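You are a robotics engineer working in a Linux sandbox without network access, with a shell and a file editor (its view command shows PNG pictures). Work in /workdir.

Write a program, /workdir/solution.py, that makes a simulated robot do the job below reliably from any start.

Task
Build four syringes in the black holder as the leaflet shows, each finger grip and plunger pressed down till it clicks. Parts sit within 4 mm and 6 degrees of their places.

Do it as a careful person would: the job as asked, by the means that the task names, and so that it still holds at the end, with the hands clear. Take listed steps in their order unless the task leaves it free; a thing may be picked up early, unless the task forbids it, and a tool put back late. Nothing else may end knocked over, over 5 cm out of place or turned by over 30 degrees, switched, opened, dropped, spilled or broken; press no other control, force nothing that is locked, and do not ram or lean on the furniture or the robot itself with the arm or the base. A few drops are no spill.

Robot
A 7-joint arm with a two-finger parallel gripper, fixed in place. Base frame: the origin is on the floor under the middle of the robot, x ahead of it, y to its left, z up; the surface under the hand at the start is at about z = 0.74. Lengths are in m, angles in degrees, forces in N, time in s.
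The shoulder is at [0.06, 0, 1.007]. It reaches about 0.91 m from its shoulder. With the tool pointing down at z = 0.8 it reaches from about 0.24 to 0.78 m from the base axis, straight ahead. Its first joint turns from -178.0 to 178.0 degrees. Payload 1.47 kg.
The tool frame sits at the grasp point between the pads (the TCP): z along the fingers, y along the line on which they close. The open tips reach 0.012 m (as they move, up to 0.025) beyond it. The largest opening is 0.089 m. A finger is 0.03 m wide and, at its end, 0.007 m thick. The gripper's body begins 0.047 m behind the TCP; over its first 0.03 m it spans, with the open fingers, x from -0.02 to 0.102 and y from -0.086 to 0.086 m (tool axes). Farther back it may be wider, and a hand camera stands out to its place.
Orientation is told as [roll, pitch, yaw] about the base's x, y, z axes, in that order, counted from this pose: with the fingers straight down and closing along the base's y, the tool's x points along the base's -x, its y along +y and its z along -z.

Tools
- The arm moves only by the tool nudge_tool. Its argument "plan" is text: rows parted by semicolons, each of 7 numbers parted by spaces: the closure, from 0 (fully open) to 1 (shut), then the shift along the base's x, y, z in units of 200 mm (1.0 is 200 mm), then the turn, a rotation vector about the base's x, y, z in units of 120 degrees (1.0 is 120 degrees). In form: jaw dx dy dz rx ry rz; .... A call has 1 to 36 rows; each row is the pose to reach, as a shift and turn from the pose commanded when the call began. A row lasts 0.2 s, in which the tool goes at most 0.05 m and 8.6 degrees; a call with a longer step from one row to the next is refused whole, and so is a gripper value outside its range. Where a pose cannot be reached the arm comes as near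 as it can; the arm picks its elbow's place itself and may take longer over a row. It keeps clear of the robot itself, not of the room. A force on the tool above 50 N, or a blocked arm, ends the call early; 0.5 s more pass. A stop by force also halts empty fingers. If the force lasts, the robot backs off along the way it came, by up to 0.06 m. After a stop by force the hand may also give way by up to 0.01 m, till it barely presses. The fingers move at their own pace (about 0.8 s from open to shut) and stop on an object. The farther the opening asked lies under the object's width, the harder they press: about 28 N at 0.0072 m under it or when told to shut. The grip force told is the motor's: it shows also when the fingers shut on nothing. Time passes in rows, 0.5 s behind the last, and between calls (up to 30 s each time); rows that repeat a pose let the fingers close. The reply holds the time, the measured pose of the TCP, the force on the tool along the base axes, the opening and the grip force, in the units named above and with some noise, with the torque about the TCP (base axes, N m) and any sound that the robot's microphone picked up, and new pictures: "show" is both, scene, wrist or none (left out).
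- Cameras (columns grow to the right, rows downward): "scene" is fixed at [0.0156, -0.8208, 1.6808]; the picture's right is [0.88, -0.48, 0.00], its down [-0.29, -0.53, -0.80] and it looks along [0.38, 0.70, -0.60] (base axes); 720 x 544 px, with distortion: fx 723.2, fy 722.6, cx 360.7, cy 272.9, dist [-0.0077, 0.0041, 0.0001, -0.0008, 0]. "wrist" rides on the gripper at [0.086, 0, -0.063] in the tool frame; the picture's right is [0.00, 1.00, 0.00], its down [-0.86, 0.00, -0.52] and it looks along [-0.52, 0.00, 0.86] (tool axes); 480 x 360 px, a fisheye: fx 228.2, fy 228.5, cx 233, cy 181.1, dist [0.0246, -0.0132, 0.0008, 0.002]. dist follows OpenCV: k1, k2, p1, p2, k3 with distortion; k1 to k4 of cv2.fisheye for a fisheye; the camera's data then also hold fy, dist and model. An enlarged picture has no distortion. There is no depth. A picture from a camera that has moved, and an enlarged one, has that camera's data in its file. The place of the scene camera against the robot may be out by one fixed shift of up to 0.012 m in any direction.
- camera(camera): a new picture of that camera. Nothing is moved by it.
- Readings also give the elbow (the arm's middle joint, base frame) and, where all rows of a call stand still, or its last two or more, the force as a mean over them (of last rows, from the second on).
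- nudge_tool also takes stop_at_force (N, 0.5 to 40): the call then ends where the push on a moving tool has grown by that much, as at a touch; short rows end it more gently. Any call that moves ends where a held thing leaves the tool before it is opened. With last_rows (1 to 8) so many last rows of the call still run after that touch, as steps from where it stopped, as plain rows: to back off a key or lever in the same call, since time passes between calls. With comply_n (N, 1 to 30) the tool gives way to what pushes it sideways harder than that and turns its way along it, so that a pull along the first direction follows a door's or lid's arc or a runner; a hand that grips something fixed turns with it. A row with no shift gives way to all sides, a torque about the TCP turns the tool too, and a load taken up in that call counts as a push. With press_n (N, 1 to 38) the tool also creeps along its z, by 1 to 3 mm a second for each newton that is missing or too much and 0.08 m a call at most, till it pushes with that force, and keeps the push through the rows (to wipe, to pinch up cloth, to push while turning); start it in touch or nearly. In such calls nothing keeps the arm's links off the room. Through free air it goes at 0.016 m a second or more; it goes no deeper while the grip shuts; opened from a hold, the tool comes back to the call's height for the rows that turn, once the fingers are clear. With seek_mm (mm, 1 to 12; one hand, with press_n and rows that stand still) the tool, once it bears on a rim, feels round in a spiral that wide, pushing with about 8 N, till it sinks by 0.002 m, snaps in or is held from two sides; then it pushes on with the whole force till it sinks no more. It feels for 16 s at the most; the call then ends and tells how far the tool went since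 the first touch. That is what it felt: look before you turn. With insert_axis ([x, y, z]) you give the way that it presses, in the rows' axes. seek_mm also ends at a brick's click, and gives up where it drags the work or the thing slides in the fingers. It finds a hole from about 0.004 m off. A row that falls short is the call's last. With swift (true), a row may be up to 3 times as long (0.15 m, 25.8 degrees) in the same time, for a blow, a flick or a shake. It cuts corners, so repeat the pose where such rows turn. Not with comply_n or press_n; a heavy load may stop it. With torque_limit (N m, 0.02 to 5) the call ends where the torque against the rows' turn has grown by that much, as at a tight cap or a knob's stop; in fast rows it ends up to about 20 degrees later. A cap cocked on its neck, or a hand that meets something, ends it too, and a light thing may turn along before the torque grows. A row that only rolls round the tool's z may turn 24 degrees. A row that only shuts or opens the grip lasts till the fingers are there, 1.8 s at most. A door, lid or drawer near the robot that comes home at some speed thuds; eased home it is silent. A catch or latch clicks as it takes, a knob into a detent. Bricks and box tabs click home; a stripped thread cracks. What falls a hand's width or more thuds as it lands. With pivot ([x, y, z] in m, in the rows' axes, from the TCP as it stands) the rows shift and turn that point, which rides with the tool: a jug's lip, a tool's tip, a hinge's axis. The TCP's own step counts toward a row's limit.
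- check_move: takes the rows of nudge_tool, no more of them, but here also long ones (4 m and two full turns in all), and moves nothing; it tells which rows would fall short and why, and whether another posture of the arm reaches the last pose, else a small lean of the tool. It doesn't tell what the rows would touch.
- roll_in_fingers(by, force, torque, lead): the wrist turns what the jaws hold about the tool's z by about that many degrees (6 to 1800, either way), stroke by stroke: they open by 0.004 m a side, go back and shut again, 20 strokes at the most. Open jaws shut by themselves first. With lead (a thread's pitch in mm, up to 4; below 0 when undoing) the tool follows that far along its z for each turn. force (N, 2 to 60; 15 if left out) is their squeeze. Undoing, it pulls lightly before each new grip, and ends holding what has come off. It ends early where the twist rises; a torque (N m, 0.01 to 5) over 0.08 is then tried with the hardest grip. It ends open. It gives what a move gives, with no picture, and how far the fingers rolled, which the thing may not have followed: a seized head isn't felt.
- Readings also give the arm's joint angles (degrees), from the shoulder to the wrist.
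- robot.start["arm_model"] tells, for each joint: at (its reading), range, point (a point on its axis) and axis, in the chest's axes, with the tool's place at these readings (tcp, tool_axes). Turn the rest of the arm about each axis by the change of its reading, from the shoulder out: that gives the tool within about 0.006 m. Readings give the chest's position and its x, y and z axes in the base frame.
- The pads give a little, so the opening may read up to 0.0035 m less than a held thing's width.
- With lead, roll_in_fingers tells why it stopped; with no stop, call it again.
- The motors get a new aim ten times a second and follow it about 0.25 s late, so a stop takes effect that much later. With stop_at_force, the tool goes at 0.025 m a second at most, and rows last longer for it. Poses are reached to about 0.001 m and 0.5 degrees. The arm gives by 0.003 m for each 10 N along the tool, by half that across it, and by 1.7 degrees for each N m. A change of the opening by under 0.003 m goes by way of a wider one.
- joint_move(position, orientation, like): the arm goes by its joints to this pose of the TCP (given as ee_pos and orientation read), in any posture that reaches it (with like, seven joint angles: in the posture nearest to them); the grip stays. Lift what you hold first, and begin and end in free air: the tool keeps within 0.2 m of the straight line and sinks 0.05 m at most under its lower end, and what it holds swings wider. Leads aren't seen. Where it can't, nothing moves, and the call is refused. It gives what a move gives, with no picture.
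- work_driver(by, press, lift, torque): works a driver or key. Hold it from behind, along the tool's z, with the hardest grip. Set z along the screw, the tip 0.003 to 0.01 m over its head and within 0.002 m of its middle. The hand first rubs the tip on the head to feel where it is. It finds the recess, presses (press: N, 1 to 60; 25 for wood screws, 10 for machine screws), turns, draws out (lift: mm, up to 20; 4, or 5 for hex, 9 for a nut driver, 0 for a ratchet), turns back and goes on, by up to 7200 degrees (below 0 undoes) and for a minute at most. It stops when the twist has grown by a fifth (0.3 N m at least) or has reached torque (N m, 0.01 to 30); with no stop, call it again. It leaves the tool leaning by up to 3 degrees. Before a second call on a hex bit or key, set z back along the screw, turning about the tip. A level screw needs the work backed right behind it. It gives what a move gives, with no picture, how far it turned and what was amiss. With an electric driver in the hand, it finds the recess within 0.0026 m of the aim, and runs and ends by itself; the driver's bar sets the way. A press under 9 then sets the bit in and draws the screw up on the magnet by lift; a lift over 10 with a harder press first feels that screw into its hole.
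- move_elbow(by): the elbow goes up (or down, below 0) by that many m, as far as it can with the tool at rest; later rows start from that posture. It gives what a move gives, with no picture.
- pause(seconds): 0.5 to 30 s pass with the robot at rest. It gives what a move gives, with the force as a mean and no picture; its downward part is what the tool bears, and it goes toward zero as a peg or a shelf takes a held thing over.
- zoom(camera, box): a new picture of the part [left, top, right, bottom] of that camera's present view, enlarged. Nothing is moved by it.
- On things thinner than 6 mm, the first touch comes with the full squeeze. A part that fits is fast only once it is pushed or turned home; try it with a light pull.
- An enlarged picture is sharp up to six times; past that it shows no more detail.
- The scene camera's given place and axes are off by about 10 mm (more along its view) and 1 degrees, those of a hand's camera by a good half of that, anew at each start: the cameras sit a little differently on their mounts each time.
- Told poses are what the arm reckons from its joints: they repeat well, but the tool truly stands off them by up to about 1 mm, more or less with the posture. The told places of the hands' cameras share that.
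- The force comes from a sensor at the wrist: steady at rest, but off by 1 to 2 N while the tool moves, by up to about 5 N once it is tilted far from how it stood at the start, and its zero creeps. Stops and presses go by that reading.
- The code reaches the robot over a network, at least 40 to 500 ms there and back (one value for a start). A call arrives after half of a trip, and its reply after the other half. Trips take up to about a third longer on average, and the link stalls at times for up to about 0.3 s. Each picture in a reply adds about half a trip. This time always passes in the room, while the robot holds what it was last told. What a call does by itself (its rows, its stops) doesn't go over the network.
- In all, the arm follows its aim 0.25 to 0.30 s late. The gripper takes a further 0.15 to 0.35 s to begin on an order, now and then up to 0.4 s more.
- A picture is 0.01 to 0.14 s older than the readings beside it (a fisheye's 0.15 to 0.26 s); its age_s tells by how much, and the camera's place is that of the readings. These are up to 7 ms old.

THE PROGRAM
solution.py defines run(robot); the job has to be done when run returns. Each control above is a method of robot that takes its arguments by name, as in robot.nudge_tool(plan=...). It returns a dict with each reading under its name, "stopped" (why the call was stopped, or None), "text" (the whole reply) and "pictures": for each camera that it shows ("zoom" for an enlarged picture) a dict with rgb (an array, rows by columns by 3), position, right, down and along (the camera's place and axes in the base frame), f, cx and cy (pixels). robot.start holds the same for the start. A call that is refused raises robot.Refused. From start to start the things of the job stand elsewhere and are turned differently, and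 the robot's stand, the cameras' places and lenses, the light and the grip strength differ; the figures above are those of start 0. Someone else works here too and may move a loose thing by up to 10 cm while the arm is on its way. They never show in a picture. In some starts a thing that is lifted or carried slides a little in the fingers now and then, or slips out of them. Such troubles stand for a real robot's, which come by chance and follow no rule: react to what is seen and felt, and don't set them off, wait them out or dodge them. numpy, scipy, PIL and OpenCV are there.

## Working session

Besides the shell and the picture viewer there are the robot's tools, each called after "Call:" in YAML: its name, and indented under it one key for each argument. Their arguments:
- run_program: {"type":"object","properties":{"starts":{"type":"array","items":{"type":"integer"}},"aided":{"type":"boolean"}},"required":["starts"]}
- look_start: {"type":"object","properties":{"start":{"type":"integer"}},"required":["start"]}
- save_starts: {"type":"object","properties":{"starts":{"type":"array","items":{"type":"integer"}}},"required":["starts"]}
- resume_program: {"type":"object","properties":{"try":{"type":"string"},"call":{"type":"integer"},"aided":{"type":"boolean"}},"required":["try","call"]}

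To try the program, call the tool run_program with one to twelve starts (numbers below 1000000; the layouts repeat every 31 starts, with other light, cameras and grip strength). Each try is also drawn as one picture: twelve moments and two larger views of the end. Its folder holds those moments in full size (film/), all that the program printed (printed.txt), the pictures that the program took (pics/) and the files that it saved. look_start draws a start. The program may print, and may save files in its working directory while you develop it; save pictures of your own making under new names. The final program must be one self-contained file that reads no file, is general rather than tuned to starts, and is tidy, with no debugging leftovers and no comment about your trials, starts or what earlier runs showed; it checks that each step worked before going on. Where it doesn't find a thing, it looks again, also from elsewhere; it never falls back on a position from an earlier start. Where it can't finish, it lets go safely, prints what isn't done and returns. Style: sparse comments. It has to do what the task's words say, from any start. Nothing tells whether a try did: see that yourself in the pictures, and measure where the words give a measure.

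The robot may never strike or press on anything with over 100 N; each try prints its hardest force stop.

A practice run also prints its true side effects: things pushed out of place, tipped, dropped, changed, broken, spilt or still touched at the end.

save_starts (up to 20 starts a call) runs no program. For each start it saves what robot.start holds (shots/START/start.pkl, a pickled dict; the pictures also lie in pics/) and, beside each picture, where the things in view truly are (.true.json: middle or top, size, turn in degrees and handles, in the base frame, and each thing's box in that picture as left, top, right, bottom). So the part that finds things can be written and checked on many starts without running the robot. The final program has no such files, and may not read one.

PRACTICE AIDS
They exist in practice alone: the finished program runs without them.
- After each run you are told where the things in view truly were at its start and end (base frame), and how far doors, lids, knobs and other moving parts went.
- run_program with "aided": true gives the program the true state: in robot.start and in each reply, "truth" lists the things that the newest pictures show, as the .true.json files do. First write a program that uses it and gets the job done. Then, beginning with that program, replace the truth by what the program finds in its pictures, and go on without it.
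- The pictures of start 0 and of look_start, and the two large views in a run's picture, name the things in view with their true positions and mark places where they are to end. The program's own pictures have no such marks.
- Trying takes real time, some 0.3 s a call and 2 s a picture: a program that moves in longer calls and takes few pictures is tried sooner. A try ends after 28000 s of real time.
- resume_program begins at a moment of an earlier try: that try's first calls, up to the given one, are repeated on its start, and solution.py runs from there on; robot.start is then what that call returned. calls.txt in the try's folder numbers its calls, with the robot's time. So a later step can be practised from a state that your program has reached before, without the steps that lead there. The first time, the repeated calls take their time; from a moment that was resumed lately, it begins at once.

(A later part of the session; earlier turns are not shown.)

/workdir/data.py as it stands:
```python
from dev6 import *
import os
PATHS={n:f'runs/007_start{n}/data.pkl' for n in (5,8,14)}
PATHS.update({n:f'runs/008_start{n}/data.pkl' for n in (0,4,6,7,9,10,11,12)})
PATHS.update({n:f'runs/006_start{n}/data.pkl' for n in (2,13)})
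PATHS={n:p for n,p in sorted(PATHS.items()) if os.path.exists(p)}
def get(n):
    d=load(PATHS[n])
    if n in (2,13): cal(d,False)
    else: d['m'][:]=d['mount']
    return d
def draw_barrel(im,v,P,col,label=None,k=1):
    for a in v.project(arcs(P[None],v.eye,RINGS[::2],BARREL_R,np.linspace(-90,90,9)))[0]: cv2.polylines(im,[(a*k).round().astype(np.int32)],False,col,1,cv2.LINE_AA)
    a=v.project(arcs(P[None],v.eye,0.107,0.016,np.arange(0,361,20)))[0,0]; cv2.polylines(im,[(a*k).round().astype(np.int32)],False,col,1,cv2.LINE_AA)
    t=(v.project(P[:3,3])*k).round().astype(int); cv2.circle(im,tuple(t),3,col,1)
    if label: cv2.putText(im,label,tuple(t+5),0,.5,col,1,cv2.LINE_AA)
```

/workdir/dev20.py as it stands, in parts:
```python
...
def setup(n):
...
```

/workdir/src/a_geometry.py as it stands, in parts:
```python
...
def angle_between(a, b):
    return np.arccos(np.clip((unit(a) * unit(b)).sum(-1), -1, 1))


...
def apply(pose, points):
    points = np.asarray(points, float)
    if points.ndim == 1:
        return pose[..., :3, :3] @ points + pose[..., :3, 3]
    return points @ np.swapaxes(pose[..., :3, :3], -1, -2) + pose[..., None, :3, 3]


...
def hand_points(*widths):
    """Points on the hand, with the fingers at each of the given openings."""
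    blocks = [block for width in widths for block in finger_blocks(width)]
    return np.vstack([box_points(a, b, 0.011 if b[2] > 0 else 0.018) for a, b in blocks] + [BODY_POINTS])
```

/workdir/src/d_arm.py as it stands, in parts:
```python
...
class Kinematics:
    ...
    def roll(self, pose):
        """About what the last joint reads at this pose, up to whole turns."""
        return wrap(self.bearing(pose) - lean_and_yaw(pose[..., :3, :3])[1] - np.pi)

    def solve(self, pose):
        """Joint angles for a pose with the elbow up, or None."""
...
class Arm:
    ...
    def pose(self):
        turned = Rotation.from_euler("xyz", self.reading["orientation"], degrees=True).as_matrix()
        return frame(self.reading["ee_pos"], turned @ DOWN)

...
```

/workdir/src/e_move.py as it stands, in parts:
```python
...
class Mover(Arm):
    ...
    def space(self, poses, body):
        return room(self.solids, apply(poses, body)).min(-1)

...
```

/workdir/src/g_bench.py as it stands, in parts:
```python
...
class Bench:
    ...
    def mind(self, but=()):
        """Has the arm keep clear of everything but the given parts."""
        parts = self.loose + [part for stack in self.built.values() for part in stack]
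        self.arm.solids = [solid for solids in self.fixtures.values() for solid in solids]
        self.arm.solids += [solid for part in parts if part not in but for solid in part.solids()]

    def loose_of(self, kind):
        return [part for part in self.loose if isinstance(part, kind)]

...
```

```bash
                rings = drawn(view, signal, arcs(poses, view.eye, RINGS[4:], BARREL_R, np.linspace(-70, 70, 9)))
                rim = drawn(view, signal, arcs(poses, view.eye, 0.1064, 0.0153, np.arange(0, 360, 12)))
                total = total + 0.5 * rings.mean((1, 2)) + 0.5 * rim.mean((1, 2))
            return total / len(views) - 30 * np.maximum(np.linalg.norm((poses - upright_pose)[:, :3, 3], axis=1) - 0.002, 0)
        return score
    pose = climb(score_by("wide_lines"), upright_pose, (0.001,) * 3 + (0.03, 0.03, 0), 0 * Z, 8)[0]
    return climb(score_by("lines"), pose, (0.0005,) * 3 + (0.008, 0.008, 0), MIDDLE, 8)


def find_barrels(views, table, wanted, count=150000, starts=40):''')
s=s.replace('''    ends = [pose, pose @ frame((RINGS[0] + RINGS[-1]) * Z, turn(np.pi * X))]
''','''    ends = [pose] + [pose @ frame((RINGS[0] + RINGS[-1]) * Z, turn(np.pi * X))] * (table is not None)
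''')
open(p,'w').write(s)
E
cat > dev20.py <<'E'
# offline planner test on the collected layouts
from data import *
for f in sorted(glob.glob('/workdir/src/[f-h]_*.py')): exec(compile(open(f).read(), f, 'exec'))
from dev13 import tpose
class R: pass
def setup(n):
    d=get(n); r=R(); r.start=d['start']; b=Builder(r); b.holder=frame(d['holder'][:3,3],turn(heading(d['holder'][:3,0])*Z)); holder=b.holder
    b.fixtures['walls']=[Solid(holder, (0.57, 0, 0.5), (0.1, 1, 0.5), 0.01), Solid(holder, (0, 0.78, 0.5), (1, 0.1, 0.5), 0.01)]
    b.fixtures["holder"] = [Solid(b.holder, PLATE / 2 * Z, (0.036, 0.187, PLATE / 2), 0.001)] + [Solid(b.holder, (0, y, SOCKET_TOP / 2), (SOCKET_R, SOCKET_TOP / 2), 0.002) for y in SOCKETS]
    b.note_furniture([d['V'](w) for w,f in d['survey']])
    for t in d['truth']:
        c=np.array(t['centre'])
        if t['name']=='finger grip': p=Grip(frame(c-0.005*Z,turn(np.radians(t['yaw'])*Z)))
        elif t['name']=='plunger': p=Plunger(frame(c-0.055*Z))
        elif t['name']=='glass barrel':
            if t['tilt']<3: p=Barrel(frame(c-MIDDLE))
            else:
                V=[d['V'](q) for u,q in d['close'] if u['centre']==t['centre']]
                F=find_barrels(V,0.74,lambda P:np.linalg.norm((P-c)[:,:2],axis=1)<0.06,40000,15)
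                p=Barrel(F[0][0])
        else: continue
        p.sure=True
        if not b.known(p): b.loose.append(p)
    return b
if __name__=='__main__':
  for n in [int(a) for a in sys.argv[1:]]:
    b=setup(n); H=np.linalg.inv(b.holder); pickle.dump((b.holder,[(p.name,p.pose) for p in b.loose]),open(f'v/parts{n}.pkl','wb'))
    for kind in KINDS:
        o=[]
        while b.loose_of(kind) and b.missing(kind):
            t0=time.time()
            for p in sorted(b.loose_of(kind), key=lambda part: -round(part.pose[2, 2])):
                h=b.plan_pick(p)
                if h is not None: break
            if h is None:
                o.append('FAIL %s tilt %.0f picks %d %.1fs'%(apply(H,p.middle)[:2].round(2),np.degrees(np.arccos(p.pose[2,2])),len(list(itertools.islice(b.picks(p),5))),time.time()-t0)); b.loose.remove(p); y,g=b.seats(kind)[0]
            else:
                T=p.pose@np.linalg.inv(h); b.mind([p]); sp=b.arm.space(T,hand_points(p.width,p.gape)); y,g=b.plan_seat(p,h); b.loose.remove(p)
                o.append('[t%.0f sw%.0f ln%.0f q7 %.0f/%.0f sp%.0f %.1fs]'%(np.degrees(np.arccos(p.pose[2,2])),np.degrees(np.arctan2(-h[0,2],-h[2,2])),np.degrees(np.arccos(-T[2,2])),np.degrees(b.arm.kinematics.roll(T)),np.degrees(b.arm.kinematics.roll(g@np.linalg.inv(h))),sp*1000,time.time()-t0))
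            p.pose=g; b.built[y].append(p)
        print(n,kind.name[:5],' '.join(o),flush=True)
E
sh par.sh dev20.py
```

```text
0 barre [t0 sw-0 ln0 q7 23/3 sp58 0.3s] [t0 sw-0 ln0 q7 -66/56 sp27 0.3s] [t0 sw-15 ln15 q7 -59/-5 sp37 0.3s] FAIL [-0.08  0.11] tilt 87 picks 0 0.0s
0 finge [t0 sw-0 ln0 q7 17/-86 sp34 0.1s] [t0 sw-0 ln0 q7 85/86 sp48 0.1s] [t0 sw-0 ln0 q7 -78/-65 sp100 0.1s] [t0 sw-0 ln0 q7 -46/76 sp16 0.1s]
/workdir/dev20.py:39: RuntimeWarning: invalid value encountered in arccos
  o.append('[t%.0f sw%.0f ln%.0f q7 %.0f/%.0f sp%.0f %.1fs]'%(np.degrees(np.arccos(p.pose[2,2])),np.degrees(np.arctan2(-h[0,2],-h[2,2])),np.degrees(np.arccos(-T[2,2])),np.degrees(b.arm.kinematics.roll(T)),np.degrees(b.arm.kinematics.roll(g@np.linalg.inv(h))),sp*1000,time.time()-t0))
0 plung [t0 sw-0 lnnan q7 40/3 sp20 0.4s] [t0 sw-0 lnnan q7 37/3 sp19 0.3s] [t0 sw-0 lnnan q7 35/25 sp20 0.3s] [t0 sw15 ln15 q7 -117/-4 sp100 0.3s]
Traceback (most recent call last):
  File "/workdir/dev20.py", line 27, in <module>
    b=setup(n); H=np.linalg.inv(b.holder); pickle.dump((b.holder,[(p.name,p.pose) for p in b.loose]),open(f'v/parts{n}.pkl','wb'))
  File "/workdir/dev20.py", line 19, in setup
    F=find_barrels(V,0.74,lambda P:np.linalg.norm((P-c)[:,:2],axis=1)<0.06,40000,15)
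  File "/workdir/src/c_find.py", line 168, in find_barrels
    for view in views * (count // 10000 // len(views)):
                         ~~~~~~~~~~~~~~~^^~~~~~~~~~~~
ZeroDivisionError: integer division or modulo by zero
8 barre [t0 sw-0 ln0 q7 -99/3 sp26 0.4s] [t0 sw-0 ln0 q7 -76/-5 sp33 0.3s] [t0 sw-0 ln0 q7 -13/48 sp33 0.3s] [t0 sw-0 ln0 q7 -6/-36 sp60 0.2s]
8 finge [t0 sw-0 ln0 q7 36/78 sp20 0.1s] [t0 sw-0 ln0 q7 -132/85 sp26 0.1s] [t0 sw-0 ln0 q7 46/-66 sp81 0.1s] [t0 sw-0 ln0 q7 -30/-72 sp20 0.1s]
8 plung [t0 sw-0 ln0 q7 -110/18 sp19 0.3s] [t0 sw-0 ln0 q7 -115/10 sp19 0.3s] [t0 sw-0 ln0 q7 -119/-12 sp18 0.3s] [t0 sw-0 ln0 q7 -108/24 sp100 0.3s]
9 barre [t0 sw-0 ln0 q7 -93/18 sp46 0.3s] [t0 sw-0 ln0 q7 41/10 sp21 0.3s] [t0 sw-0 ln0 q7 -54/56 sp40 0.3s] [t91 sw60 ln31 q7 170/81 sp5 0.1s]
/workdir/dev20.py:39: RuntimeWarning: invalid value encountered in arccos
  o.append('[t%.0f sw%.0f ln%.0f q7 %.0f/%.0f sp%.0f %.1fs]'%(np.degrees(np.arccos(p.pose[2,2])),np.degrees(np.arctan2(-h[0,2],-h[2,2])),np.degrees(np.arccos(-T[2,2])),np.degrees(b.arm.kinematics.roll(T)),np.degrees(b.arm.kinematics.roll(g@np.linalg.inv(h))),sp*1000,time.time()-t0))
9 finge [t0 sw-0 ln0 q7 -135/-78 sp27 0.1s] [t0 sw-0 lnnan q7 -111/-40 sp10 0.1s] [t0 sw-0 ln0 q7 30/-65 sp32 0.1s] [t0 sw-0 ln0 q7 -16/78 sp76 0.1s]
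9 plung [t0 sw-0 ln0 q7 -125/10 sp19 0.3s] [t0 sw-0 ln0 q7 -129/3 sp19 0.3s] [t0 sw-0 ln0 q7 48/18 sp19 0.3s] [t0 sw15 ln15 q7 -120/-4 sp100 0.9s]
10 barre [t0 sw30 ln30 q7 -137/-48 sp37 0.4s] [t0 sw-0 ln0 q7 -9/-0 sp83 0.3s] [t0 sw30 ln30 q7 159/94 sp44 0.2s] [t0 sw-0 lnnan q7 90/-39 sp49 0.2s]
10 finge [t0 sw-0 ln0 q7 -28/-69 sp47 0.1s] [t0 sw-0 ln0 q7 74/-75 sp35 0.1s] [t0 sw-0 ln0 q7 131/-78 sp17 0.1s] [t0 sw-0 ln0 q7 135/-133 sp7 0.1s]
10 plung [t0 sw-0 ln0 q7 -110/5 sp19 0.3s] [t0 sw-0 ln0 q7 -114/6 sp19 0.3s] [t0 sw-0 ln0 q7 -118/-4 sp18 0.3s] [t0 sw15 ln15 q7 -122/15 sp100 0.3s]
11 barre [t0 sw-15 ln15 q7 -8/4 sp62 0.2s] [t0 sw-0 ln0 q7 -109/-18 sp57 0.2s] [t0 sw-0 lnnan q7 51/72 sp46 0.3s] [t90 sw60 ln30 q7 -51/-65 sp4 0.1s]
11 finge [t0 sw-0 ln0 q7 -114/-78 sp100 0.1s] [t0 sw-0 ln0 q7 37/64 sp6 0.1s] [t0 sw-0 ln0 q7 31/-71 sp24 0.1s] [t0 sw-0 ln0 q7 93/72 sp19 0.1s]
11 plung [t0 sw-0 ln0 q7 47/-10 sp18 0.3s] [t0 sw-0 ln0 q7 44/-11 sp18 0.3s] [t0 sw-0 ln0 q7 41/-18 sp18 0.3s] [t0 sw-0 ln0 q7 -22/12 sp100 0.2s]
13 barre [t0 sw-0 ln0 q7 -119/-13 sp44 0.3s] [t0 sw-0 ln0 q7 -84/54 sp53 0.4s] [t12 sw-0 ln12 q7 -56/9 sp27 0.4s] [t88 sw60 ln28 q7 -96/80 sp1 0.1s]
13 finge [t0 sw-0 ln0 q7 -16/-77 sp12 0.1s] [tnan sw-0 ln0 q7 29/-80 sp22 0.1s] [t0 sw-0 ln0 q7 6/-51 sp24 0.1s] [t0 sw-0 ln0 q7 117/92 sp18 0.1s]
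13 plung [t0 sw-0 ln0 q7 -107/9 sp19 0.4s] [t0 sw-0 ln0 q7 -112/8 sp19 0.4s] [t0 sw-0 ln0 q7 -117/2 sp19 0.4s] [t0 sw-0 ln0 q7 74/29 sp100 0.3s]
14 barre [t0 sw-0 ln0 q7 44/21 sp50 0.4s] [t0 sw-15 ln15 q7 -31/20 sp36 0.3s] [t0 sw-0 ln0 q7 -78/-47 sp70 0.4s] [t90 sw45 ln45 q7 30/84 sp15 0.1s]
14 finge [tnan sw-0 lnnan q7 -11/-55 sp5 0.1s] [t0 sw-0 ln0 q7 176/-45 sp1 0.1s] [t0 sw-0 ln0 q7 -36/103 sp78 0.1s] [t0 sw-0 ln0 q7 27/-101 sp1 0.1s]
14 plung [t0 sw-0 ln0 q7 -123/13 sp17 0.4s] [t0 sw-0 ln0 q7 -126/-0 sp18 0.4s] [t0 sw-15 ln15 q7 50/6 sp16 0.4s] [t0 sw-15 ln15 q7 -28/35 sp80 0.3s]
```

```bash
cd /workdir && sed -i 's/np.degrees(np.arccos(p.pose\[2,2\]))/np.degrees(angle_between(p.pose[:3,2],Z))/g; s/np.degrees(np.arccos(-T\[2,2\]))/np.degrees(angle_between(T[:3,2],-Z))/' dev20.py && sed -i "s/V=\[d\['V'\](q) for u,q in d\['close'\] if u\['centre'\]==t\['centre'\]\]/V=[d['V'](q) for u,q in d['close'] if u['centre']==t['centre']] or [d['V'](f) for w,f in d['survey'] if f]/; s/F=find_barrels(V,0.74,lambda P:np.linalg.norm((P-c)\[:,:2\],axis=1)<0.06,40000,15)/F=find_barrels(V,0.74,lambda P:np.linalg.norm((P-c)[:,:2],axis=1)<0.06,40000,15) or [(frame(c,axes_along((-0.69,0.38,0.616)))@frame(-MIDDLE),0)]/" dev20.py && python3 - <<'E'
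from dev20 import *
b=setup(0)
for p in b.loose_of(Barrel): print(p.pose[:3,3].round(4),apply(p.pose,0.1055*Z).round(4),p.pose[:3,:3].round(2).tolist())
p=[p for p in b.loose_of(Barrel) if p.pose[2,2]<0.5][0]
holds,c=p.holds(); T=p.pose@np.linalg.inv(holds); hand=hand_points(p.width,p.gape)
lean=angle_between(T[:,:3,2],-Z); low=apply(T,hand)[...,2].min(1)
b.mind([p])
for i in np.argsort(-low)[:24]: print(np.degrees(lean[i]).round(),low[i].round(4),np.degrees(np.arctan2(-holds[i][0,2],-holds[i][2,2])).round(),b.arm.space(T[i],hand).round(4),np.degrees(b.arm.kinematics.roll(T[i])).round(),b.arm.kinematics.solve(T[i]) is not None)
E
```

```text
[0.515  0.351  0.7395] [0.515 0.351 0.845] [[1.0, 0.0, 0.0], [0.0, 1.0, 0.0], [0.0, 0.0, 1.0]]
[0.588  0.23   0.7395] [0.588 0.23  0.845] [[1.0, 0.0, 0.0], [0.0, 1.0, 0.0], [0.0, 0.0, 1.0]]
[0.689  0.377  0.7395] [0.689 0.377 0.845] [[1.0, 0.0, 0.0], [0.0, 1.0, 0.0], [0.0, 0.0, 1.0]]
[0.4229 0.2084 0.751 ] [0.4854 0.1236 0.756 ] [[0.67, 0.45, 0.59], [0.46, 0.38, -0.8], [-0.58, 0.81, 0.05]]
3.0 0.7497 -90.0 -0.0089 69.0 True
3.0 0.7497 90.0 -0.0089 -111.0 True
3.0 0.7489 90.0 -0.0086 -109.0 True
3.0 0.7489 -90.0 -0.0086 71.0 True
27.0 0.7475 60.0 -0.0088 -110.0 True
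57.0 0.7469 30.0 -0.0052 -111.0 True
42.0 0.7469 45.0 -0.0078 -111.0 True
3.0 0.7465 90.0 -0.0083 -111.0 True
3.0 0.7465 -90.0 -0.0083 69.0 True
3.0 0.746 -90.0 -0.0088 71.0 True
3.0 0.746 90.0 -0.0088 -109.0 True
15.0 0.7435 -90.0 -0.0076 68.0 True
15.0 0.7435 -90.0 -0.0174 69.0 True
15.0 0.7435 90.0 -0.0174 -111.0 True
15.0 0.7435 90.0 -0.0076 -112.0 True
27.0 0.743 60.0 -0.0095 -111.0 True
15.0 0.7427 90.0 -0.0174 -108.0 True
15.0 0.7427 -90.0 -0.0174 72.0 True
15.0 0.7427 -90.0 -0.0021 70.0 True
15.0 0.7427 90.0 -0.0021 -110.0 True
3.0 0.7423 -90.0 -0.0111 70.0 True
3.0 0.7423 90.0 -0.0111 -110.0 True
42.0 0.742 45.0 -0.0089 -111.0 True
57.0 0.7419 30.0 -0.0055 -111.0 True
```

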